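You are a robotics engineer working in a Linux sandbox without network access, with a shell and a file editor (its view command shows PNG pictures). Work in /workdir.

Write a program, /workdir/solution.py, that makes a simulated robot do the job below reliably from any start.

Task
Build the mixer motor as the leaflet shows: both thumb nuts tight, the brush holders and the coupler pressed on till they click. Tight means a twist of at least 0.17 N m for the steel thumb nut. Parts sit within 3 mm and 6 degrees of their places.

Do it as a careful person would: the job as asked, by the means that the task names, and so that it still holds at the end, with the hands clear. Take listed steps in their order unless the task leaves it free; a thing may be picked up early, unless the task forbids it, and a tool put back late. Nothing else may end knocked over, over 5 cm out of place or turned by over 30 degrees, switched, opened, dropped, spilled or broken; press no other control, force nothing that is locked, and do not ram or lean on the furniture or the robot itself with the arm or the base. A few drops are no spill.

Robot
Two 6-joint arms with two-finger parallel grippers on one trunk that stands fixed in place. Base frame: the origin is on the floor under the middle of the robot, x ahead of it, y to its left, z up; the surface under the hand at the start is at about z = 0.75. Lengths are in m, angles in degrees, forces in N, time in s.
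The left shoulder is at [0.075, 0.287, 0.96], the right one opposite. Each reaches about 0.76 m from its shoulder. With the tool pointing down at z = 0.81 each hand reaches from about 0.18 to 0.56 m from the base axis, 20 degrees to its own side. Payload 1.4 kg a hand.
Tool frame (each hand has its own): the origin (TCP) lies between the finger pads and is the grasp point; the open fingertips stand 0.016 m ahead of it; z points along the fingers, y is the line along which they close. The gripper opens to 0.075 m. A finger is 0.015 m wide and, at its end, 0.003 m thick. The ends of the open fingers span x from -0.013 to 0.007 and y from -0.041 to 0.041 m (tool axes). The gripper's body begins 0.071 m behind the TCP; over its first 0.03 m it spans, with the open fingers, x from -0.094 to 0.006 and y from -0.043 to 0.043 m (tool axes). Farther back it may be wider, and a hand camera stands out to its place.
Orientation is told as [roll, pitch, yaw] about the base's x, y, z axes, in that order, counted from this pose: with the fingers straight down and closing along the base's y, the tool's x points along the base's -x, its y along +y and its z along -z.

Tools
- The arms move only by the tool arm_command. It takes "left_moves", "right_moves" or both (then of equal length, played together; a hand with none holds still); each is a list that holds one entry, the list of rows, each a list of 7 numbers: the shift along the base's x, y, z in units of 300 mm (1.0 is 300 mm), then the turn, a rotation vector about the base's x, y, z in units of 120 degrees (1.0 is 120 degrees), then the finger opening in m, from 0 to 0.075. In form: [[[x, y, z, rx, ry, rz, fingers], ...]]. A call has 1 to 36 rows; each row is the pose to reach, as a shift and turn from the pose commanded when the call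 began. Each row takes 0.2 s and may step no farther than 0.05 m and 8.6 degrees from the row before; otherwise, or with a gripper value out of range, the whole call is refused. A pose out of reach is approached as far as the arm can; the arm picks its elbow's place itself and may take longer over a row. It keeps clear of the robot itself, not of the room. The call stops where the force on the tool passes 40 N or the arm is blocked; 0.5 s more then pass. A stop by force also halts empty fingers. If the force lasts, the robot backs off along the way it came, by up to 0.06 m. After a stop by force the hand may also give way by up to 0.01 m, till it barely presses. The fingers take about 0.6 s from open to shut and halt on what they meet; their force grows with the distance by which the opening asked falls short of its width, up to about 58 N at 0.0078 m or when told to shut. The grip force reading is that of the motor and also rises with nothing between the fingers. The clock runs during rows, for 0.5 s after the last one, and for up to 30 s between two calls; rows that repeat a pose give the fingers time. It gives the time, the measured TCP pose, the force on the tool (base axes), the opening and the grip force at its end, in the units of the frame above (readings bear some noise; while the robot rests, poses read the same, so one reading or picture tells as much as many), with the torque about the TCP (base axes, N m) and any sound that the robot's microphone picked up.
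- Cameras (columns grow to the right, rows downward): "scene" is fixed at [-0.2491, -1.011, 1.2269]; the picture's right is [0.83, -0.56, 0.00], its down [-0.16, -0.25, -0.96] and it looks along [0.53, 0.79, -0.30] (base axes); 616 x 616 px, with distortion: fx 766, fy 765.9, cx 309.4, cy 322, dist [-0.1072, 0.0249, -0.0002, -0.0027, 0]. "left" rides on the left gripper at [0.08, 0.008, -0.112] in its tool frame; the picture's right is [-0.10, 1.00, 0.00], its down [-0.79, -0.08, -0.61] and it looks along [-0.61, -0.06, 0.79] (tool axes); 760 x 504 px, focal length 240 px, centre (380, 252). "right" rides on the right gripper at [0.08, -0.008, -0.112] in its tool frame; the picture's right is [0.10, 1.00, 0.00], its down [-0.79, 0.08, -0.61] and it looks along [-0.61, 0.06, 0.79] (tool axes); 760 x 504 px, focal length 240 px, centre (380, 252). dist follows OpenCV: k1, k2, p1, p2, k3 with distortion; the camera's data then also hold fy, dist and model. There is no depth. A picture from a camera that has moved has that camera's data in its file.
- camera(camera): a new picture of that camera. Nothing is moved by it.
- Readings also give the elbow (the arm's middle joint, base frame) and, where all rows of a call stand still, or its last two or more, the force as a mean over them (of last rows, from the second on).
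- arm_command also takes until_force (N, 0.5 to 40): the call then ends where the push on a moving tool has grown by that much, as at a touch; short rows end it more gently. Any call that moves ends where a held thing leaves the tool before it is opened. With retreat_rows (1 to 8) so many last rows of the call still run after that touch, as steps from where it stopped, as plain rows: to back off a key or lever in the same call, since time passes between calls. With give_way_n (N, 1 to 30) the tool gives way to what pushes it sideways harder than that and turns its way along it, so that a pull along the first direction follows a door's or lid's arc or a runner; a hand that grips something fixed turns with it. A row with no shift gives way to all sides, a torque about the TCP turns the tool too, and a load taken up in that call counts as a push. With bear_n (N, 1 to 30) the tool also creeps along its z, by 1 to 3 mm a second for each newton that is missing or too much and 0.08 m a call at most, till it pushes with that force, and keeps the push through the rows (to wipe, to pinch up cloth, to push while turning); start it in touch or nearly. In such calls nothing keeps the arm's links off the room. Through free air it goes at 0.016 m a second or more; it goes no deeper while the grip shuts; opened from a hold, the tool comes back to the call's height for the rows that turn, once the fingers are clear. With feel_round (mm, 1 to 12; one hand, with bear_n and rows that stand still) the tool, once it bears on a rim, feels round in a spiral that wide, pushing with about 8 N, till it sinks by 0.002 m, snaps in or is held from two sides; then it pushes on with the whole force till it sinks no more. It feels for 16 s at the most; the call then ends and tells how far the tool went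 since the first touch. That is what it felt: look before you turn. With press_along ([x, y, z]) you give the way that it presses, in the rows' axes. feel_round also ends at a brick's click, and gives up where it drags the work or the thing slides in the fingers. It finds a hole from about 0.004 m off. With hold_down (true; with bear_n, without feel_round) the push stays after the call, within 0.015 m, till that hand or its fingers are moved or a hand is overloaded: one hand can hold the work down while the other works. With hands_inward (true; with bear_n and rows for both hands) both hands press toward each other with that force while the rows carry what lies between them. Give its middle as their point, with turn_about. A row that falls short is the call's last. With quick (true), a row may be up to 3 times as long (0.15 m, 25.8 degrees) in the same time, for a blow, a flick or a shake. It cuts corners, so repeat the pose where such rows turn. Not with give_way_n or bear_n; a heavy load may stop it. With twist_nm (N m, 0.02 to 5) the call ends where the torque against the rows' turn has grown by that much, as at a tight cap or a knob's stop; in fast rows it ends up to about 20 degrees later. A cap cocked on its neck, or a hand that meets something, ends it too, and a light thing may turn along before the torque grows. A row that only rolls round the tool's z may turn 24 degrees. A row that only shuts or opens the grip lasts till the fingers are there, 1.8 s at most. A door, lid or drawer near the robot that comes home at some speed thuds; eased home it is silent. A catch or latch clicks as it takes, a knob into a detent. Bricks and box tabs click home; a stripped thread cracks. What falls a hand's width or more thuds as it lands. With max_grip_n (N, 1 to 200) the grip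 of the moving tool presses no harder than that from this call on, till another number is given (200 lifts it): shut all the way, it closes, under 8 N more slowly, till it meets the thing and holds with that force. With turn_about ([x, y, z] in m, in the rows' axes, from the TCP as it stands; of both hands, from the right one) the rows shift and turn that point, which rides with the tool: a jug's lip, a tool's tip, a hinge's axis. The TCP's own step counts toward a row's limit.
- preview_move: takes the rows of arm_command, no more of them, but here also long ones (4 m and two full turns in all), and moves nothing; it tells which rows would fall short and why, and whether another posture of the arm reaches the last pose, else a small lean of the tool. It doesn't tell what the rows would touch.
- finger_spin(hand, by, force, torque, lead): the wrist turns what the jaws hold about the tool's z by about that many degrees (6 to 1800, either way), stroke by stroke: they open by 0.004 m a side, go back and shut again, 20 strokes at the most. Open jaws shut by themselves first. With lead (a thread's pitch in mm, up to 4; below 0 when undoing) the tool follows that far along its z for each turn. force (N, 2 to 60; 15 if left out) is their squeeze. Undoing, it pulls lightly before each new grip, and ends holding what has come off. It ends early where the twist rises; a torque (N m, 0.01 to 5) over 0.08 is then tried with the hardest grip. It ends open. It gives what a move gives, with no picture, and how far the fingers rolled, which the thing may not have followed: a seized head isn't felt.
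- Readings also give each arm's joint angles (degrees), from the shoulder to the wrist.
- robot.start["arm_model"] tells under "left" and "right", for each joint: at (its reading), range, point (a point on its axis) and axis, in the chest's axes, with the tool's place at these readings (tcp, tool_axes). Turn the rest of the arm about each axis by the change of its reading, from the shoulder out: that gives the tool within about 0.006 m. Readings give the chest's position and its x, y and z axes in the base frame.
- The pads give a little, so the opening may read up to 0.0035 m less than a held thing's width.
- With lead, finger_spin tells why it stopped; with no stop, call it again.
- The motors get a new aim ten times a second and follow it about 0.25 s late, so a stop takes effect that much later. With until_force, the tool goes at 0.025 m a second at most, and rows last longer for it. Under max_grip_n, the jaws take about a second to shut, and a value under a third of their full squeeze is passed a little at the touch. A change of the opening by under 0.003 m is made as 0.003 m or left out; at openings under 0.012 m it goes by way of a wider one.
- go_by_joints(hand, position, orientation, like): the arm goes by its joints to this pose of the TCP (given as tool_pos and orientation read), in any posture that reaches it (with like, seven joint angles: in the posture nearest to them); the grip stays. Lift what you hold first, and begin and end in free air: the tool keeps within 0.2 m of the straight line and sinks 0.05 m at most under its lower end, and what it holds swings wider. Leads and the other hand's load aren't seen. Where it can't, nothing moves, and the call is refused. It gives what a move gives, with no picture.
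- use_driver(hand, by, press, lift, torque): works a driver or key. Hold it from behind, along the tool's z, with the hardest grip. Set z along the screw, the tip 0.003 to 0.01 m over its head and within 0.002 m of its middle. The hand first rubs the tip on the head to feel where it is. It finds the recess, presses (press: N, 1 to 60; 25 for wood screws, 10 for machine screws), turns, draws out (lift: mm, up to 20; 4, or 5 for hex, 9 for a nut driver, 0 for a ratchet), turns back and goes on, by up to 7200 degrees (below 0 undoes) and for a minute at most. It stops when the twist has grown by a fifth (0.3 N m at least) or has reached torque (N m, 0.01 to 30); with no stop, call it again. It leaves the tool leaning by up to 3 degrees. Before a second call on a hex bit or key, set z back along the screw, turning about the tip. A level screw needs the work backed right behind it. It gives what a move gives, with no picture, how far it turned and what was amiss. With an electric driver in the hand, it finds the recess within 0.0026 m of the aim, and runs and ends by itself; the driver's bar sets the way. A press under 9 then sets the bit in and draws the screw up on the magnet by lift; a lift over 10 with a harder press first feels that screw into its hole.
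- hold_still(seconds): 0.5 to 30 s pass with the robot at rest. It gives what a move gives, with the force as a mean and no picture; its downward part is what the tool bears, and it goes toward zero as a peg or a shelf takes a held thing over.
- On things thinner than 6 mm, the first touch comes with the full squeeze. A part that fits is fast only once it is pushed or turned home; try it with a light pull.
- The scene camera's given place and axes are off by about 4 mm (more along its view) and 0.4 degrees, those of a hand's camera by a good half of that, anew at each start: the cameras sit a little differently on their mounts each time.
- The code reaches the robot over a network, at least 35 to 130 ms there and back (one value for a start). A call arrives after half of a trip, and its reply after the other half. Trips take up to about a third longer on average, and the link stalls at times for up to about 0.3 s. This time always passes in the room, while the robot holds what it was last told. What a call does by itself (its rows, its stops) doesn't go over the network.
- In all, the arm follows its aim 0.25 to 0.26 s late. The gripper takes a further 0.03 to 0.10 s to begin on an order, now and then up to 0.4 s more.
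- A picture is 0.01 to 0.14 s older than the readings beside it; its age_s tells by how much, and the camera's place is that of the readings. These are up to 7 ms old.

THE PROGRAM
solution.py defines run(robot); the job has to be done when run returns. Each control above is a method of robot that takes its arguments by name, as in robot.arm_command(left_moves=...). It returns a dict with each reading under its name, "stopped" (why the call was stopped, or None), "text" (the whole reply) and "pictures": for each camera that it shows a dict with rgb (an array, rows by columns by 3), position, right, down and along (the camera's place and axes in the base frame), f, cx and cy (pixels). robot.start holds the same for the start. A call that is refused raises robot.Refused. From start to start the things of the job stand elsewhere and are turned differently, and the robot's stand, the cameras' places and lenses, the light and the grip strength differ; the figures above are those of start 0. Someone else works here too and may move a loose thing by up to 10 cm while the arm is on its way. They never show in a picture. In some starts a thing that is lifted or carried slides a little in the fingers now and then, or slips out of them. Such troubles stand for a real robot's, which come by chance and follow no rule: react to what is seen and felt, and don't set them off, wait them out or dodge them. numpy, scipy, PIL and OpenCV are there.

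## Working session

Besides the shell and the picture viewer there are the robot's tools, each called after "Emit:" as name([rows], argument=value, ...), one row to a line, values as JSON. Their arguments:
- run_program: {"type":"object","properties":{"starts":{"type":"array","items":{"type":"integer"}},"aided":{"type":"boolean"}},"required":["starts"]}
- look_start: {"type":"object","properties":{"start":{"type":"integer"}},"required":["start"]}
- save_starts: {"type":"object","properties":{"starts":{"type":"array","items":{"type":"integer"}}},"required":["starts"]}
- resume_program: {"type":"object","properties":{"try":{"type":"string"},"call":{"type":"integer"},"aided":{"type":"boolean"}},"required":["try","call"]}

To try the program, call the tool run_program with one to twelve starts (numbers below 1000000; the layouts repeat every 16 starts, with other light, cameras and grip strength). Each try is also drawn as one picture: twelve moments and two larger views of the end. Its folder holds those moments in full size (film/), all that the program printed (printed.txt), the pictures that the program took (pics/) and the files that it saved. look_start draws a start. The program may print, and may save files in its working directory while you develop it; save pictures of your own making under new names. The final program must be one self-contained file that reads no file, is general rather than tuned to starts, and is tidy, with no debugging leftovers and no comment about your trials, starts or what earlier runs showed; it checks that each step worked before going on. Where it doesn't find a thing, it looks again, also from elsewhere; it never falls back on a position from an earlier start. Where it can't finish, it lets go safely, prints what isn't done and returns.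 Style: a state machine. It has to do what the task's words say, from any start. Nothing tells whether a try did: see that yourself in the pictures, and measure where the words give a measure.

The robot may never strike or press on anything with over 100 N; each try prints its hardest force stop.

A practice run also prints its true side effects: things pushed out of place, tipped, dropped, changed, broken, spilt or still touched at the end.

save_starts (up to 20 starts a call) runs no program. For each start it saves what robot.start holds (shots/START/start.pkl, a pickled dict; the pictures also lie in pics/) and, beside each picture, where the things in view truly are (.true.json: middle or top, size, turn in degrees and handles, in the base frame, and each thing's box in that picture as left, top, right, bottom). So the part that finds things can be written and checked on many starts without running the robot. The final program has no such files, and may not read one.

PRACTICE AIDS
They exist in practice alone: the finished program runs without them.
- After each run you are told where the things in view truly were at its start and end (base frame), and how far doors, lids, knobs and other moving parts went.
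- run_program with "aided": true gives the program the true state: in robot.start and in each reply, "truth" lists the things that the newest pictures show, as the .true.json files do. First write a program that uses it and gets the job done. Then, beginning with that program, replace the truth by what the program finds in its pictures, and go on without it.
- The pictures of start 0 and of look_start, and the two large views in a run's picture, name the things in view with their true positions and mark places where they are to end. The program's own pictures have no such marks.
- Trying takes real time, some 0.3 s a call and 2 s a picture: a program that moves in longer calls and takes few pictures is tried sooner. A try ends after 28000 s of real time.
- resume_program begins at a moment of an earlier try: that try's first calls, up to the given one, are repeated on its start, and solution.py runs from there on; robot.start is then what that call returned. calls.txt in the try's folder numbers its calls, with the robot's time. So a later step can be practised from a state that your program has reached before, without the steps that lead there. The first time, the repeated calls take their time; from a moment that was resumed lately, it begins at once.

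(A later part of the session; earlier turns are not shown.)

```bash
cd /workdir; wc -l src/*.py; ls dev
```

```text
    92 src/a_geometry.py
   123 src/b_shape.py
   156 src/c_catalog.py
   135 src/d_arm.py
   122 src/e_view.py
   112 src/f_calibrate.py
   164 src/g_fit.py
   149 src/h_find.py
   159 src/i_hand.py
   179 src/j_world.py
   273 src/k_plan.py
   520 src/l_job.py
  2184 total
__pycache__
build.py
cfg.py
collect.py
dims.py
ed.py
exp_k.py
gates.py
gt.py
harness.py
layouts.png
layouts.py
leaflet.png
lib.py
meas.py
mkworlds.py
model_test.py
off.py
sfm.py
src_ctx5
src_ctx6
sum.py
t1.py
t10.py
t11.py
t12.py
t13.py
t14.py
t15.py
t16.py
t17.py
t18.py
t19.py
t2.py
t20.py
t21.py
t22.py
t23.py
t24.py
t25.py
t26.py
t3.py
t4.py
t5.py
t6.py
t7.py
t8.py
t9.py
tile.py
worlds.pkl
```

```bash
cd /workdir; cat src/a_*.py src/b_*.py src/c_*.py
```

```text
import re
from copy import copy
from dataclasses import dataclass, replace
from enum import Enum, auto
from functools import cached_property, lru_cache
from itertools import product

import cv2
import numpy as np
from scipy import sparse
from scipy.sparse.csgraph import connected_components
from scipy.spatial import ConvexHull, cKDTree
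from scipy.spatial.transform import Rotation

MM = 1e-3
UP = np.array([0.0, 0.0, 1.0])
BENCH = 0.75
STEP = np.array([MM, MM, MM, np.radians(1), np.radians(1), np.radians(1)])      # a pose step in mm and degrees


# ---------------------------------------------------------------- geometry

def pose(rotation=np.eye(3), position=(0, 0, 0)):
    T = np.zeros(np.broadcast_shapes(np.shape(rotation)[:-2], np.shape(position)[:-1]) + (4, 4))
    T[..., :3, :3], T[..., :3, 3], T[..., 3, 3] = rotation, position, 1
    return T


def turn(vector):
    return Rotation.from_rotvec(vector).as_matrix()


def turn_vector(rotation):
    return Rotation.from_matrix(rotation).as_rotvec()


def about(axis, degrees):
    c, s = np.cos(np.radians(degrees)), np.sin(np.radians(degrees))
    i, j = (("xyz".index(axis) + k) % 3 for k in (1, 2))
    R = np.tile(np.eye(3), np.shape(degrees) + (1, 1))
    R[..., i, i], R[..., i, j], R[..., j, i], R[..., j, j] = c, -s, s, c
    return R


def inverse(T):
    return np.linalg.inv(T)


def carry(T, points):
    """Points given in T's axes, in the axes that T is given in. With many T, one set of points for each."""
    origin = T[:3, 3] if T.ndim == 2 else T[..., None, :3, 3]
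    return np.asarray(points) @ np.swapaxes(T[..., :3, :3], -1, -2) + origin


def shifted(T, shift):
    return pose(T[..., :3, :3], T[..., :3, 3] + shift)


def nudged(T, step):
    """T shifted by step[:3] and turned about its own origin by step[3:]."""
    return pose(turn(step[..., 3:]) @ T[..., :3, :3], T[..., :3, 3] + step[..., :3])


def gap(A, B):
    """The step that nudges A to B."""
    turning = turn_vector(B[..., :3, :3] @ np.swapaxes(A[..., :3, :3], -1, -2))
    return np.concatenate([B[..., :3, 3] - A[..., :3, 3], turning], -1)


def heading(T):
    return angle(T[..., 1, 0], T[..., 0, 0])


def angle(y, x):
    return np.degrees(np.arctan2(y, x))


def wrap(degrees, period=360):
    return (degrees + period / 2) % period - period / 2


def length(v):
    return np.linalg.norm(v, axis=-1)


def unit(v):
    return v / np.maximum(length(v), 1e-12)[..., None]


def half_spaces(points):
    """Rows [n, d] of the convex hull of points: n.p + d < 0 inside."""
    return np.unique(ConvexHull(points).equations.round(7), axis=0)


# ---------------------------------------------------------------- shapes

class Shape:
    """Edges, solids and colour marks of a thing. Built in mm, kept in m."""

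    def __init__(self, spacing=2.0):
        self.spacing = spacing
        self.points, self.tangents, self.skin = np.zeros((3, 0, 3))
        self.barrels, self.solids, self.colour, self.marks = [], [], None, None

    def _edge(self, points, tangents):
        self.points = np.vstack([self.points, points * MM])
        self.tangents = np.vstack([self.tangents, tangents])
        return self

    def line(self, a, b):
        a, b = np.array(a, float), np.array(b, float)
        n = max(1, round(length(b - a) / self.spacing))
        return self._edge(a + (b - a) * (np.arange(n)[:, None] + 0.5) / n, np.tile(unit(b - a), (n, 1)))

    def loop(self, corners, *heights):
        for z in heights:
            for a, b in zip(corners, np.roll(corners, -1, 0)):
                self.line([*a, z], [*b, z])
        return self

    def posts(self, corners, z0, z1):
        for corner in corners:
            self.line([*corner, z0], [*corner, z1])
        return self

    def circle(self, r, *heights, at=(0, 0), arc=(0, 360)):
        span = arc[1] - arc[0]
        n = max(round(12 * span / 360), round(np.radians(span) * r / self.spacing))
        a = np.radians(arc[0] + span * (np.arange(n) + 0.5) / n)
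        for z in heights:
            self._edge(np.c_[at[0] + r * np.cos(a), at[1] + r * np.sin(a), np.full(n, z)],
                       np.c_[-np.sin(a), np.cos(a), np.zeros(n)])
        return self

    def prism(self, corners, z0, z1):
        """A convex solid: it hides what lies behind it and is in the gripper's way."""
        self.solids.append(half_spaces(np.array([[*c, z] for c in corners for z in (z0, z1)]) * MM))
        middle = np.mean(corners, 0)
        rim = np.vstack([spaced(a, b, 7)[:-1] for a, b in zip(corners, np.roll(corners, -1, 0))])
        rings = int(length(rim - middle).min() / 9) + 1
        lid = np.vstack([middle + (rim - middle) * k / rings for k in range(1, rings + 1)])
        layers = [np.c_[rim, np.full(len(rim), z)] for z in spaced(z0, z1, 8)[:-1]] + [np.c_[lid, np.full(len(lid), z1)]]
        self.skin = np.vstack([self.skin] + [layer * MM for layer in layers])
        return self

    def barrel(self, r, z0, z1, at=(0, 0)):
        """An upright cylinder; its two outline edges depend on the view."""
        heights = spaced(z0, z1, min(self.spacing, (z1 - z0) / 3))[1:-1]
        self.barrels.append((np.array([[*at, z] for z in heights]) * MM, r * MM))
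        return self.prism(ring(r, 6 if r < 5 else 12, at), z0, z1)

    def rim(self, r, z):
        """A thin round wall's top: it is in the gripper's way, but hides nothing."""
        self.skin = np.vstack([self.skin, np.insert(ring(r, 32), 2, z, axis=1) * MM])
        return self

    def paint(self, colour, corners, *heights):
        self.colour, self.marks = np.array(colour), np.array([[*c, z] for c in corners for z in heights]) * MM
        return self

    def join(self, other, T):
        """Takes in another shape, placed at T."""
        self._edge(carry(T, other.points) / MM, other.tangents @ T[:3, :3].T)
        self.skin = np.vstack([self.skin, carry(T, other.skin)])
        self.barrels += [(carry(T, centres), r) for centres, r in other.barrels]
        self.solids += [planes @ inverse(T) for planes in other.solids]
        return self

    def outline(self, eye):
        """Edge points and tangents that show from eye, in the shape's own axes."""
        points, tangents = [self.points], [self.tangents]
        for centres, r in self.barrels:
            axis = unit(centres[-1] - centres[0])
            across = np.cross(axis, eye - centres[0])
            c = r / max(length(across), r)
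            for side in (1, -1):
                points.append(centres + r * (c * np.cross(unit(across), axis) + side * np.sqrt(1 - c * c) * unit(across)))
                tangents.append(np.tile(axis, (len(centres), 1)))
        points, tangents = np.vstack(points), np.vstack(tangents)
        shown = ~hidden(eye, points, self.solids)
        return points[shown], tangents[shown]


def spaced(a, b, step):
    """Even steps from a to b, both included."""
    return np.linspace(a, b, int(np.ceil(np.linalg.norm(np.subtract(b, a)) / step)) + 1)


def ring(r, n, at=(0, 0)):
    a = np.arange(n) * 2 * np.pi / n
    return np.c_[at[0] + r * np.cos(a), at[1] + r * np.sin(a)]


def rectangle(half_x, half_y, at=(0, 0)):
    return mirrored([(half_x, half_y)]) + at


def mirrored(quarter):
    """A polygon from the corners of its first quadrant."""
    q = np.array(quarter, float)
    return np.vstack([q, q[::-1] * [-1, 1], -q, q[::-1] * [1, -1]])


def hidden(eye, points, solids, skin=0.6 * MM):
    """Which points lie behind one of the convex solids (shrunk by skin), seen from eye."""
    out = np.zeros(len(points), bool)
    for planes in solids:
        start = planes[:, :3] @ eye + planes[:, 3] + skin
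        slope = (points - eye) @ planes[:, :3].T
        slope[np.abs(slope) < 1e-9] = 1e-9
        cut = -start / slope
        enter = np.where(slope < 0, cut, 0).max(1)
        leave = np.where(slope > 0, cut, 1).min(1)
        out |= enter < np.minimum(leave, 1)
    return out


# ---------------------------------------------------------------- the parts

STUD_X, STUD_TOP, SOCKET_Y = 40, 108, 28      # mm, in the frame's axes
PLANK, PLATE_TOP = 8, 14                      # mm, how thick the peg board and the frame's plate are
RED, GOLD, NAVY, COPPER = (180, 93, 78), (102, 73, 34), (56, 59, 80), (168, 95, 55)
STEEL, SLATE, BLACK = (175, 171, 162), (72, 66, 61), (52, 42, 32)


def frame_shape():
    plate = mirrored([(64.3, 38.5), (62.7, 42.7), (58.5, 44.25)])
    shape = Shape(3.0).loop(plate, 2.4, 12.6).prism(plate, 0, 13.2)
    shape.spacing = 2.0
    shape.circle(17, 23.2).circle(13.2, 22.4).circle(6, 18.5).barrel(16.9, 14, 18.5).prism(ring(13, 8), 18, 18.7).rim(15, 24)
    for side in (1, -1):
        block = rectangle(9.95, 11.45, (0, side * SOCKET_Y))
        shape.loop(block, 14.2, 28.9).loop(rectangle(5.2, 7.2, (0, side * SOCKET_Y)), 29.8).prism(block, 14, 29.4)
        shape.barrel(2.87, 14, STUD_TOP - 3, (side * STUD_X, 0)).circle(1.5, STUD_TOP - 0.3, at=(side * STUD_X, 0))
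        shape.prism(ring(1.5, 3, (side * STUD_X, 0)), STUD_TOP - 3, STUD_TOP)
    return shape


def bearing_shape():
    shape = Shape().circle(12.9, 0.5, 9.4).barrel(12.9, 0.3, 9.6)
    return shape.circle(10.35, 0, 10).circle(6.9, 0, 10).circle(4.3, 0.6, 9.4).paint(RED, ring(8.6, 12), 0, 10)


def pillar_shape(height, colour):
    shape = Shape().circle(6.87, 0.6, height - 0.7).circle(3.5, 0.5, height - 0.5).barrel(6.9, 0.3, height - 0.3)
    return shape.paint(colour, ring(6.9, 12), 0.35 * height, 0.65 * height)


def holder_shape():
    body, peg = rectangle(7.3, 11.7), rectangle(4.1, 6.8)
    shape = Shape().loop(body, 9.5, 22.7).posts(body, 10.5, 21.5).prism(rectangle(7.6, 11.9), 9.2, 22.8)
    shape.loop(peg, 0.3).posts(peg, 1, 9).prism(peg, 0, 9)
    for side, (half, y) in product((1, -1), ((4.1, 14.0), (2.5, 15.4))):
        face = [(x, side * y, z) for x, z in rectangle(half, half, (0, 16.1))]
        for a, b in zip(face, face[1:] + face[:1]):
            shape.line(a, b)
    return shape.prism(rectangle(4.1, 14.2), 12, 20.2).paint(SLATE, rectangle(7.8, 6), 12, 16, 20)


def stator_shape():
    core = mirrored([(47.9, 8.9), (21.8, 27.9)])
    shape = Shape(2.5).loop(core, 6.5, 25.8).posts(core, 7, 25).prism(core, 6.3, 26.2).circle(18.25, 6.3, 26.3)
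    for side in (1, -1):
        shape.circle(3.1, 6.3, 26.3, at=(side * STUD_X, 0))
        winding = [(x, side * y) for x, y in ((-18, 17), (-9, 26), (9, 26), (18, 17))]
        shape.prism(winding, 26.2, 32).prism(winding, 1, 6.3)
    return shape


def armature_shape():
    shape = Shape().barrel(4, 2, 10).barrel(6.5, 10, 13).barrel(10, 13, 27).barrel(16, 28, 33)
    shape.barrel(17, 33.5, 54).barrel(15.4, 54, 61).barrel(6.5, 64, 73).barrel(3.95, 73, 121.5)
    shape.circle(10, 13).circle(17, 34, 54).circle(15.4, 61).circle(6.5, 73).circle(3.0, 122.7)
    return shape.paint(COPPER, ring(11, 12), 63)


def bridge_shape():
    plate = mirrored([(50, 8), (14, 19)])
    shape = Shape(2.5).loop(plate, 0.2, 6.8).prism(plate, 0, 7)
    shape.circle(16.86, 12.3).circle(13.25, 11.2).prism(ring(16.86, 12), 7, 11.3).rim(15, 13)
    for side in (1, -1):
        shape.circle(3.2, 0, 7, at=(side * STUD_X, 0))
    return shape


def nut_shape():
    shape = Shape().circle(12.5, 4.5, 13.3).circle(2.95, 0.3, 13.6).barrel(12.5, 4.5, 13.7).barrel(7, 0, 4.5)
    return shape.paint(STEEL, ring(8.6, 12), 14)


def fan_shape():
    shape = Shape().circle(27.2, 8.4).circle(8.8, 17.2).circle(4.4, 17.8).prism(ring(27, 16), 6.3, 8.4)
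    shape.prism(ring(8.5, 8), 0, 17.5)
    for direction in ring(1, 12):
        shape.line([*direction * 11, 18.4], [*direction * 26, 18.4])
    return shape.rim(27, 18)


def coupler_shape():
    shape = Shape().circle(14.8, 0.7, 15).barrel(14.85, 0.3, 15.3).prism(ring(11, 8), 15.3, 18)
    return shape.paint(BLACK, ring(14.85, 12), 5, 10)


def board_shape():
    plank, block = rectangle(99.7, 21.7), rectangle(21.7, 21.7, (78, 0))
    shape = Shape(3.0).loop(plank, 0.3, 7.8).prism(plank, 0, PLANK).loop(block, 21.8).prism(block, 8, 22)
    for x in (-82, -44, -6, 32):
        shape.barrel(2.7, 8, 22, (x, 0))
    return shape.circle(4.4, 22, at=(78, 0))


@dataclass(eq=False)
class Kind:
    name: str
    shape: Shape
    height: float                   # mm
    count: int = 1
    period: float = 0               # degrees after which it looks the same; 0 if it is round
    rests: tuple = ((0, 0),)        # how it can lie: turn about its y, height of its origin (mm)
    reversible: bool = False        # the same upside down

    def __post_init__(self):
        self.radius = length(self.shape.skin[:, :2]).max()
        self.middle = np.array([0, 0, self.height / 2 * MM])
        self.extent = length(self.shape.skin - self.middle).max()

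    def resting(self, rest, yaw, spot):
        """Its pose with its middle over spot."""
        tip, lift = rest
        R = about("z", yaw) @ about("y", tip)
        return pose(R, np.append(spot, BENCH + lift * MM) - (R @ self.middle) * [1, 1, 0])


FRAME = Kind("frame", frame_shape(), STUD_TOP, period=180)
BEARING = Kind("bearing", bearing_shape(), 10, 2, rests=((0, 0), (90, 13)), reversible=True)
HOLDER = Kind("brush holder", holder_shape(), 23, 2, 180, rests=((90, 7.9), (0, 0), (180, 23)))
BRASS = Kind("brass pillar", pillar_shape(38, GOLD), 38, 2, rests=((0, 0), (90, 7)), reversible=True)
STATOR = Kind("stator", stator_shape(), 33, period=180)
ARMATURE = Kind("armature", armature_shape(), 123, rests=((0, 0), (90, 17)))
BLUE = Kind("blue pillar", pillar_shape(20, NAVY), 20, 2, rests=((0, 0), (90, 7)), reversible=True)
BRIDGE = Kind("bridge", bridge_shape(), 13, period=180)
NUT = Kind("thumb nut", nut_shape(), 14, 2, rests=((0, 0), (90, 12.5), (180, 14)))
FAN = Kind("fan", fan_shape(), 18, period=30)
COUPLER = Kind("coupler", coupler_shape(), 18, rests=((0, 0), (90, 15), (180, 18)))
BOARD = Kind("peg board", board_shape(), 22, period=360)
KINDS = (FRAME, BOARD, STATOR, BRIDGE, FAN, ARMATURE, BEARING, COUPLER, HOLDER, NUT, BRASS, BLUE)


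@dataclass(eq=False)
class Thing:
    kind: Kind
    pose: np.ndarray
    rest: tuple = (0, 0)

    @property
    def settled(self):
        """Its pose, put exactly at the height and tilt of its rest."""
        return self.kind.resting(self.rest, angle(-self.pose[0, 1], self.pose[1, 1]), self.middle[:2])

    @property
    def middle(self):
        return carry(self.pose, self.kind.middle)

    @property
    def skin(self):
        return carry(self.pose, self.kind.shape.skin)

    @property
    def turns(self):
        """Whether a turn about the vertical changes its looks."""
        return self.kind.period > 0 or abs(self.pose[2, 2]) < 0.9
```

```bash
cd /workdir; cat src/d_*.py src/e_*.py src/f_*.py
```

```text
# ---------------------------------------------------------------- arm kinematics

SIDES = {"left": 1, "right": -1}
DOWN = np.diag([-1.0, 1.0, -1.0])       # tool axes with the fingers straight down
SHOULDER_OUT, UPPER_ARM, FOREARM, WRIST_LINK = 0.02, 0.264, 0.2523, 0.0739
WRIST_TO_TCP = np.array([0.044, 0.0, 0.1664])
WIDEST = 0.075


def arm_root(hand):
    return np.array([0.06, 0.3 * SIDES[hand], 0.96])


def tool_axes(yaw, pitch=0.0, lean=0.0):
    """Fingers down, turned by yaw; pitch lowers the hand camera, lean rolls sideways."""
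    return about("z", yaw) @ about("y", -np.asarray(pitch)) @ about("x", lean) @ DOWN


def joints_for(hand, T):
    """Swing, upper arm and forearm elevation, pitch, lean and roll in degrees. Out of reach, the arm is stretched."""
    R = T[..., :3, :3]
    wrist = T[..., :3, 3] - R @ WRIST_TO_TCP - arm_root(hand)
    swing = angle(wrist[..., 1], wrist[..., 0])
    R = about("z", -swing) @ R
    pitch = angle(R[..., 0, 2], -R[..., 2, 2])
    lean = np.degrees(np.arcsin(np.clip(R[..., 1, 2], -1, 1)))
    roll = angle(-R[..., 1, 0], R[..., 1, 1])
    out = length(wrist[..., :2]) - SHOULDER_OUT - WRIST_LINK * np.sin(np.radians(pitch))
    up = wrist[..., 2] + WRIST_LINK * np.cos(np.radians(pitch))
    span = np.hypot(out, up)
    fold = (span ** 2 + UPPER_ARM ** 2 - FOREARM ** 2) / (2 * span * UPPER_ARM)
    upper = np.arctan2(up, out) + np.arccos(np.clip(fold, -1, 1))
    fore = angle(up - UPPER_ARM * np.sin(upper), out - UPPER_ARM * np.cos(upper))
    return np.stack([swing, np.degrees(upper), fore, pitch, lean, roll], -1)


def chain(hand, q):
    """The tool pose, and the places of shoulder, elbow, forearm's end and wrist."""
    swing, upper, fore, pitch, lean, roll = np.moveaxis(q, -1, 0)
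    plane = about("z", swing)
    points = [arm_root(hand) + SHOULDER_OUT * plane[..., 0]]
    for link, elevation in ((UPPER_ARM, upper), (FOREARM, fore), (WRIST_LINK, pitch - 90)):
        points.append(points[-1] + link * (plane @ about("y", -elevation))[..., 0])
    R = tool_axes(swing, pitch, lean) @ about("z", -roll)
    return pose(R, points[-1] + R @ WRIST_TO_TCP), np.stack(points, -2)


def joint_room(q):
    """Degrees left to the nearest joint limit; negative where the pose cannot be had."""
    swing, upper, fore, pitch, lean, roll = np.moveaxis(q, -1, 0)
    room = np.stack([100 - np.abs(swing), 135 - upper, (upper - fore - 8) / 2, 161 - upper + fore,
                     88 - np.abs(76.24 + fore - pitch), 88 - np.abs(lean), 118 - np.abs(roll)])
    return room.min(0)


def camera_mount(hand):
    side = SIDES[hand]
    along, right = unit(np.array([-0.08, -0.008 * side, 0.104])), unit(np.array([-0.1 * side, 1, 0]))
    return pose(np.c_[right, np.cross(along, right), along], [0.08, 0.008 * side, -0.1115])


# ---------------------------------------------------------------- the gripper's bulk (tool axes)

def finger_corners(profile):
    """The finger on the +y side, shut; it thickens from the tip to its root."""
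    return np.array([(x, y, z) for x, z in profile for y in (0, np.interp(-z, [-16, 0, 55], [3, 6, 20.5]))]) * MM


def box_corners(x0, x1, half_y, z0, z1):
    return np.array([(x, y, z) for x in (x0, x1) for y in (-half_y, half_y) for z in (z0, z1)]) * MM


FINGER = [finger_corners([(6.5, 16), (-5, 16), (-38, -20), (-38, -68), (6.5, -68), (6.5, -55)]),
          finger_corners([(-36, -18), (-96, -51), (-96, -68), (-36, -68), (-36, -55)])]
BODY = [box_corners(-94, 6, 47, -101, -68), box_corners(-75, -13, 31, -200, -100)]
CAMERA = [box_corners(72, 105, 24, -140, -106), box_corners(-15, 75, 12, -132, -114)]


def gripper_pieces(opening):
    fingers = [(piece + [0, opening / 2, 0]) * [1, side, 1] for side in (1, -1) for piece in FINGER]
    return fingers + BODY


@lru_cache(maxsize=None)
def gripper_solids(opening_mm):
    return [half_spaces(piece) for piece in gripper_pieces(opening_mm * MM)]


# ---------------------------------------------------------------- what the readings miss

class Calibration:
    """Joint offsets, sag, and the errors of an arm's root and camera mount (degrees and mm)."""

    USUAL = np.r_[np.zeros(6), 0.04, 0.04, 0.45, 0.82, 0, 0, 0.5, 0, -0.8, 0, np.zeros(6)]
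    SPREAD = np.r_[0.3, 0.6, 0.7, 2.3, 1.5, 2.8, 0.015, 0.02, 0.15, 0.1,
                   0.5, 0.5, 0.9, 0.2, 0.35, 0.3, 1.7, 1.5, 2.0, 0.2, 0.2, 0.2]

    def __init__(self, hand, values=USUAL):
        self.hand, self.values = hand, values
        anchor = pose(DOWN, [0.39, 0.3 * SIDES[hand], 0.88])        # mid-reach, where the read position is right
        q = joints_for(hand, anchor)
        self.usual_bend = self.bend(q)
        self.root = (nudged(pose(position=anchor[:3, 3]), values[10:16] * STEP)
                     @ pose(position=-chain(hand, q + self.usual_bend)[0][:3, 3]))
        self.mount = nudged(camera_mount(hand), values[16:22] * STEP)

    def bend(self, q):
        """By how much the true joints differ from the read ones."""
        T, points = chain(self.hand, q)
        plane = about("z", q[..., 0])
        hand_middle = T[..., :3, 3] + T[..., :3, :3] @ [-0.035, 0, -0.09]
        out = (np.concatenate([points, hand_middle[..., None, :]], -2) * plane[..., None, :, 0]).sum(-1)
        weights = np.array([0, 11.8, 8.8, 3.9, 7.8])
        loads = [-(out[..., k + 1:] - out[..., k, None]) @ weights[k + 1:] for k in range(3)]
        lean_axis = (plane @ about("y", -q[..., 3]))[..., 0]
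        loads.append((np.cross(hand_middle - points[..., 3, :], -weights[-1] * UP) * lean_axis).sum(-1))
        bend = np.broadcast_to(self.values[:6], q.shape).copy()
        bend[..., 1:5] += np.stack(loads, -1) * self.values[6:10]
        bend[..., 1:4] = np.cumsum(bend[..., 1:4], -1)
        return bend

    def tool_at(self, q):
        """The true tool pose at these read joints."""
        return self.root @ chain(self.hand, q + self.bend(q))[0]

    def joints_for(self, T):
        """The joints to be read with the tool truly at T."""
        true = joints_for(self.hand, inverse(self.root) @ T)
        return true - self.bend(true - self.bend(true))

    def rough_joints(self, T):
        """As joints_for, but quick for many poses."""
        return joints_for(self.hand, inverse(self.root) @ T) - self.usual_bend


# ---------------------------------------------------------------- pictures

TONE_SCALE = 8000.0
TONES = (np.log(np.arange(256) + 30.0) * TONE_SCALE).astype(np.uint16)
VIEW_SLACK = np.array([0.4, 0.45, 0.3, 0.06, 0.06, 0.12])       # mm and degrees that a calibration leaves open


class View:
    """A picture of a hand camera, with the place that it was taken from."""

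    def __init__(self, picture, calibration, joints, opening):
        self.rgb = np.ascontiguousarray(picture["rgb"], np.uint8)
        self.focal, self.centre = picture["f"], np.array([picture["cx"], picture["cy"]]) - 0.5
        self.hand, self.joints, self.opening = calibration.hand, joints, opening
        self.mount = calibration.mount
        self.camera = calibration.tool_at(joints) @ self.mount

    @property
    def eye(self):
        return self.camera[:3, 3]

    @property
    def tool(self):
        return self.camera @ inverse(self.mount)

    def local(self, points):
        return (points - self.eye) @ self.camera[:3, :3]

    def project(self, points):
        local = self.local(points)
        return self.focal * local[..., :2] / np.maximum(local[..., 2:], 0.005) + self.centre

    def slopes(self, points):
        """How the pixels of points move when these are shifted: [point, pixel axis, base axis]."""
        local = self.local(points)
        depth = np.maximum(local[:, 2], 0.005)[:, None, None]
        axes = self.camera[:3, :3].T
        return self.focal * (axes[:2] - local[:, :2, None] / depth * axes[2]) / depth

    def rays(self, pixels):
        return np.c_[(pixels - self.centre) / self.focal, np.ones(len(pixels))] @ self.camera[:3, :3].T

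    def covers(self, points):
        pixels = self.project(points)
        size = np.array(self.rgb.shape[1::-1])
        return (self.local(points)[..., 2] > 0.02) & (pixels > 3).all(-1) & (pixels < size - 4).all(-1)

    def sees(self, points):
        """In the picture and beside the gripper."""
        seen = self.covers(points)
        pixels = self.project(points[seen]).astype(int)
        seen[seen] = self.open_field[pixels[:, 1], pixels[:, 0]] > 0
        return seen

    def behind(self, points, things):
        """Which points the gripper or one of the things hides."""
        to_tool = inverse(self.tool)
        out = hidden(self.mount[:3, 3], carry(to_tool, points), gripper_solids(round(self.opening / MM)), -1.0 * MM)
        for thing in things:
            to_thing = inverse(thing.pose)
            out |= hidden(carry(to_thing, self.eye), carry(to_thing, points), thing.kind.shape.solids, -0.3 * MM)
        return out

    @cached_property
    def open_field(self):
        mask = np.full(self.rgb.shape[:2], 255, np.uint8)
        for piece in gripper_pieces(self.opening):
            corners = self.project(carry(self.tool, np.maximum(piece, [-1, -1, -0.15])))
            cv2.fillConvexPoly(mask, cv2.convexHull(corners.round().astype(np.int32)), 0)
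        return cv2.erode(mask, np.ones((15, 15), np.uint8))

    @cached_property
    def tones(self):
        return cv2.GaussianBlur(TONES[self.rgb], (0, 0), 0.6)

    @cached_property
    def edgels(self):
        """Pixel, normal (as an angle) and weight of every point on an edge."""
        gx, gy = (cv2.Scharr(self.tones, cv2.CV_32F, *d, scale=1 / 16 / TONE_SCALE) for d in ((1, 0), (0, 1)))
        total = np.ones((1, 3), np.float32) / 3
        xx, yy, xy = (cv2.transform(term, total) for term in (gx * gx, gy * gy, gx * gy))
        strength = np.sqrt(np.hypot(xx - yy, 2 * xy))
        floor = max(0.03, 3 * np.median(strength[::5, ::5]))
        rows, columns = np.nonzero(strength[1:-1, 1:-1] > floor)
        at = rows + 1, columns + 1
        normal = 0.5 * np.arctan2(2 * xy[at], xx[at] - yy[at])
        pixels, across = np.c_[at[1], at[0]].astype(np.float32), np.c_[np.cos(normal), np.sin(normal)]
        before, here, after = sample(strength, pixels - across), strength[at], sample(strength, pixels + across)
        ridge = (here > before) & (here >= after)
        pixels += across * (0.5 * (before - after) / np.minimum(before + after - 2 * here, -1e-6))[:, None]
        weight = here ** 2 / (here ** 2 + (2 * floor) ** 2)
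        return pixels[ridge], normal[ridge], weight[ridge]

    @cached_property
    def edge_field(self):
        """Per pixel, the edges near it as a vector at twice their normal's angle."""
        return gather(*self.edgels, self.rgb.shape[:2], 1.0)

    def colours(self, points):
        return sample(self.rgb, self.project(points)).astype(float)


def sample(image, pixels):
    flat = pixels.reshape(-1, 2).astype(np.float32)
    padded = np.zeros((-(-(len(flat) + 1) // 256) * 256, 2), np.float32)
    padded[:len(flat)] = flat
    values = cv2.remap(image, padded.reshape(-1, 256, 2), None, cv2.INTER_LINEAR, borderMode=cv2.BORDER_REPLICATE)
    return values.reshape((-1,) + image.shape[2:])[:len(flat)].reshape(pixels.shape[:-1] + image.shape[2:])


def gather(spots, normal, weight, size, blur):
    """Edge points as a field of doubled-angle vectors; a clear line gives length 1."""
    corner = np.floor(spots).astype(int)
    keep = (corner >= 0).all(1) & (corner < np.array(size[::-1]) - 1).all(1)
    corner, share, normal, weight = corner[keep], (spots - corner)[keep], normal[keep], weight[keep]
    index = (corner[:, 1] * size[1] + corner[:, 0])[:, None] + [0, 1, size[1], size[1] + 1]
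    shares = (np.c_[1 - share[:, 1], share[:, 1]][:, :, None] * np.c_[1 - share[:, 0], share[:, 0]][:, None]).reshape(-1, 4)
    field = np.dstack([np.bincount(index.ravel(), (shares * (weight * wave(2 * normal))[:, None]).ravel(),
                                   size[0] * size[1]).reshape(size) for wave in (np.cos, np.sin)])
    return cv2.GaussianBlur(field.astype(np.float32), (0, 0), blur) * float(np.sqrt(2 * np.pi * (blur ** 2 + 1 / 6)))


# ---------------------------------------------------------------- calibration from the survey's pictures

def find_tracks(views):
    """Spots seen in several views: view index, spot index and pixel of each sighting."""
    sift = cv2.SIFT_create(1100, contrastThreshold=0.012, enable_precise_upscale=True)
    pixels, looks = [], []
    for view in views:
        keys, look = sift.detectAndCompute(cv2.cvtColor(view.rgb, cv2.COLOR_RGB2GRAY), view.open_field)
        pixels.append(np.array([key.pt for key in keys]).reshape(-1, 2))
        looks.append(np.sqrt(look / look.sum(1, keepdims=True)) if keys else np.zeros((0, 128), np.float32))
    first = np.cumsum([0] + [len(p) for p in pixels])
    rays = [unit(view.rays(p)) for view, p in zip(views, pixels)]
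    links = [np.zeros((0, 2), int)]
    for i, j in zip(*np.triu_indices(len(views), 1)):
        if length(views[i].eye - views[j].eye) > 0.45 or min(len(pixels[i]), len(pixels[j])) < 12:
            continue
        likeness = looks[i] @ looks[j].T
        a, b = np.arange(len(likeness)), likeness.argmax(1)
        mutual, best = likeness.argmax(0)[b] == a, likeness[a, b]
        likeness[a, b] = 0
        meet = np.abs(np.cross(rays[i], rays[j][b]) @ unit(views[j].eye - views[i].eye)) < 0.13
        keep = mutual & meet & (1 - best < 0.6 * (1 - likeness.max(1)))
        if keep.sum() >= 12:
            a, b = a[keep], b[keep]
            flat = [(pixels[k][m] - views[k].centre) / views[k].focal for k, m in ((i, a), (j, b))]
            fits = cv2.findEssentialMat(*flat, np.eye(3), cv2.RANSAC, 0.99, 0.8 / views[i].focal, 200)[1]
            if fits is not None and fits.sum() >= 10:
                links.append(np.c_[a + first[i], b + first[j]][fits.ravel() > 0])
    links = np.vstack(links)
    spot = connected_components(sparse.coo_matrix((np.ones(len(links)), links.T), (first[-1],) * 2), False)[1]
    seen_in = np.repeat(np.arange(len(views)), np.diff(first))
    view_count = np.bincount(np.unique(np.c_[spot, seen_in], axis=0)[:, 0])
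    keep = ((view_count >= 2) & (view_count >= 0.85 * np.bincount(spot)))[spot]
    return seen_in[keep], np.unique(spot[keep], return_inverse=True)[1], np.vstack(pixels)[keep]


def summed(index, values, count):
    return (sparse.csr_matrix((np.ones(len(index)), (index, np.arange(len(index)))), (count, len(index)))
            @ values.reshape(len(index), -1)).reshape((count,) + values.shape[1:])


def adjust_cameras(views, calibrations, information, pull):
    """One Gauss-Newton step on the views' places and the arms' calibrations, given what the pictures ask
    of the places (in mm and degrees). Returns the places' steps."""
    count, size = 6 * len(views), len(Calibration.SPREAD)
    H, g = np.zeros((count + 2 * size,) * 2), np.zeros(count + 2 * size)
    H[:count, :count], g[:count] = information, pull
    columns = {hand: count + k * size + np.arange(size) for k, hand in enumerate(SIDES)}
    for hand, own in columns.items():
        values = calibrations[hand].values
        H[own, own] += Calibration.SPREAD ** -2
        g[own] += (Calibration.USUAL - values) / Calibration.SPREAD ** 2
        taken = [i for i, view in enumerate(views) if view.hand == hand]
        if not taken:
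            continue
        joints = np.array([views[i].joints for i in taken])
        trials = [Calibration(hand, values + step) for step in np.vstack([np.zeros(size), 1e-3 * np.eye(size)])]
        expected, *varied = (trial.tool_at(joints) @ trial.mount for trial in trials)
        slopes = np.stack([gap(expected, other) / STEP * 1e3 for other in varied], -1)
        misses = gap(expected, np.array([views[i].camera for i in taken])) / STEP
        for i, slope, miss in zip(taken, slopes, misses):
            J, used = np.c_[-np.eye(6), slope] / VIEW_SLACK[:, None], np.r_[6 * i + np.arange(6), own]
            H[np.ix_(used, used)] += J.T @ J
            g[used] += J.T @ (miss / VIEW_SLACK)
    step = np.linalg.solve(H, g)
    for hand, own in columns.items():
        calibrations[hand] = Calibration(hand, calibrations[hand].values + step[own])
    steps = step[:count].reshape(-1, 6)
    for view, own in zip(views, steps):
        view.camera, view.mount = nudged(view.camera, own * STEP), calibrations[view.hand].mount
    return steps


def calibrate_by_spots(views, calibrations):
    """Bundle adjustment on textured spots. Returns the well-known spots, and what they tell of the views' places."""
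    seen_in, spot, pixels = find_tracks(views)
    count, groups = spot.max() + 1, [seen_in == i for i in range(len(views))]
    block_rows = 6 * seen_in[:, None, None] + np.arange(6)[:, None] + np.zeros(3, int)
    block_columns = 3 * spot[:, None, None] + np.arange(3) + np.zeros((6, 1), int)

    def blocks(values):
        return sparse.csr_matrix((values.ravel(), (block_rows.ravel(), block_columns.ravel())),
                                 (6 * len(views), 3 * count))

    def each(function, values):
        return np.concatenate([function(view, values[group]) for view, group in zip(views, groups)])

    for tolerance in (12, 5, 2, 1, 0.7, 0.7):
        eyes, rays = np.array([view.eye for view in views])[seen_in], unit(each(View.rays, pixels))
        across = np.eye(3) - rays[:, :, None] * rays[:, None] + 1e-6 * np.eye(3)
        places = np.linalg.solve(summed(spot, across, count), summed(spot, across @ (eyes + rays)[..., None], count))[..., 0]
        for _ in range(3):
            points = places[spot]
            miss = pixels - each(View.project, points)
            weight = (each(View.local, points)[:, 2] > 0.05) / (1 + (length(miss) / tolerance) ** 2) / tolerance ** 2
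            to_point = each(View.slopes, points) * MM
            arms = (points - np.array([view.eye for view in views])[seen_in]) / MM
            to_view = -np.dstack([to_point, np.cross(arms[:, None], to_point) * np.radians(1)])
            point_T, view_T = (np.swapaxes(J, 1, 2) * weight[:, None, None] for J in (to_point, to_view))
            V = summed(spot, point_T @ to_point, count) + 1e-5 * np.eye(3)
            point_pull = summed(spot, point_T @ miss[..., None], count)[..., 0]
            V, link = np.linalg.inv(V), view_T @ to_point
            W, Y = blocks(link), blocks(link @ V[spot])
            information = (sparse.block_diag(summed(seen_in, view_T @ to_view, len(views))) - Y @ W.T).toarray()
            pull = summed(seen_in, view_T @ miss[..., None], len(views)).ravel() - Y @ point_pull.ravel()
            steps = adjust_cameras(views, calibrations, information, pull)
            places += (V @ (point_pull - (W.T @ steps.ravel()).reshape(-1, 3))[..., None])[..., 0] * MM
    agree = np.bincount(spot, length(miss) < 1.0)
    sure = (agree >= np.maximum(2, 0.7 * np.bincount(spot))) & (np.trace(V, axis1=1, axis2=2) < 5 ** 2)
    return places[sure], (information, pull - information @ steps.ravel())
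```

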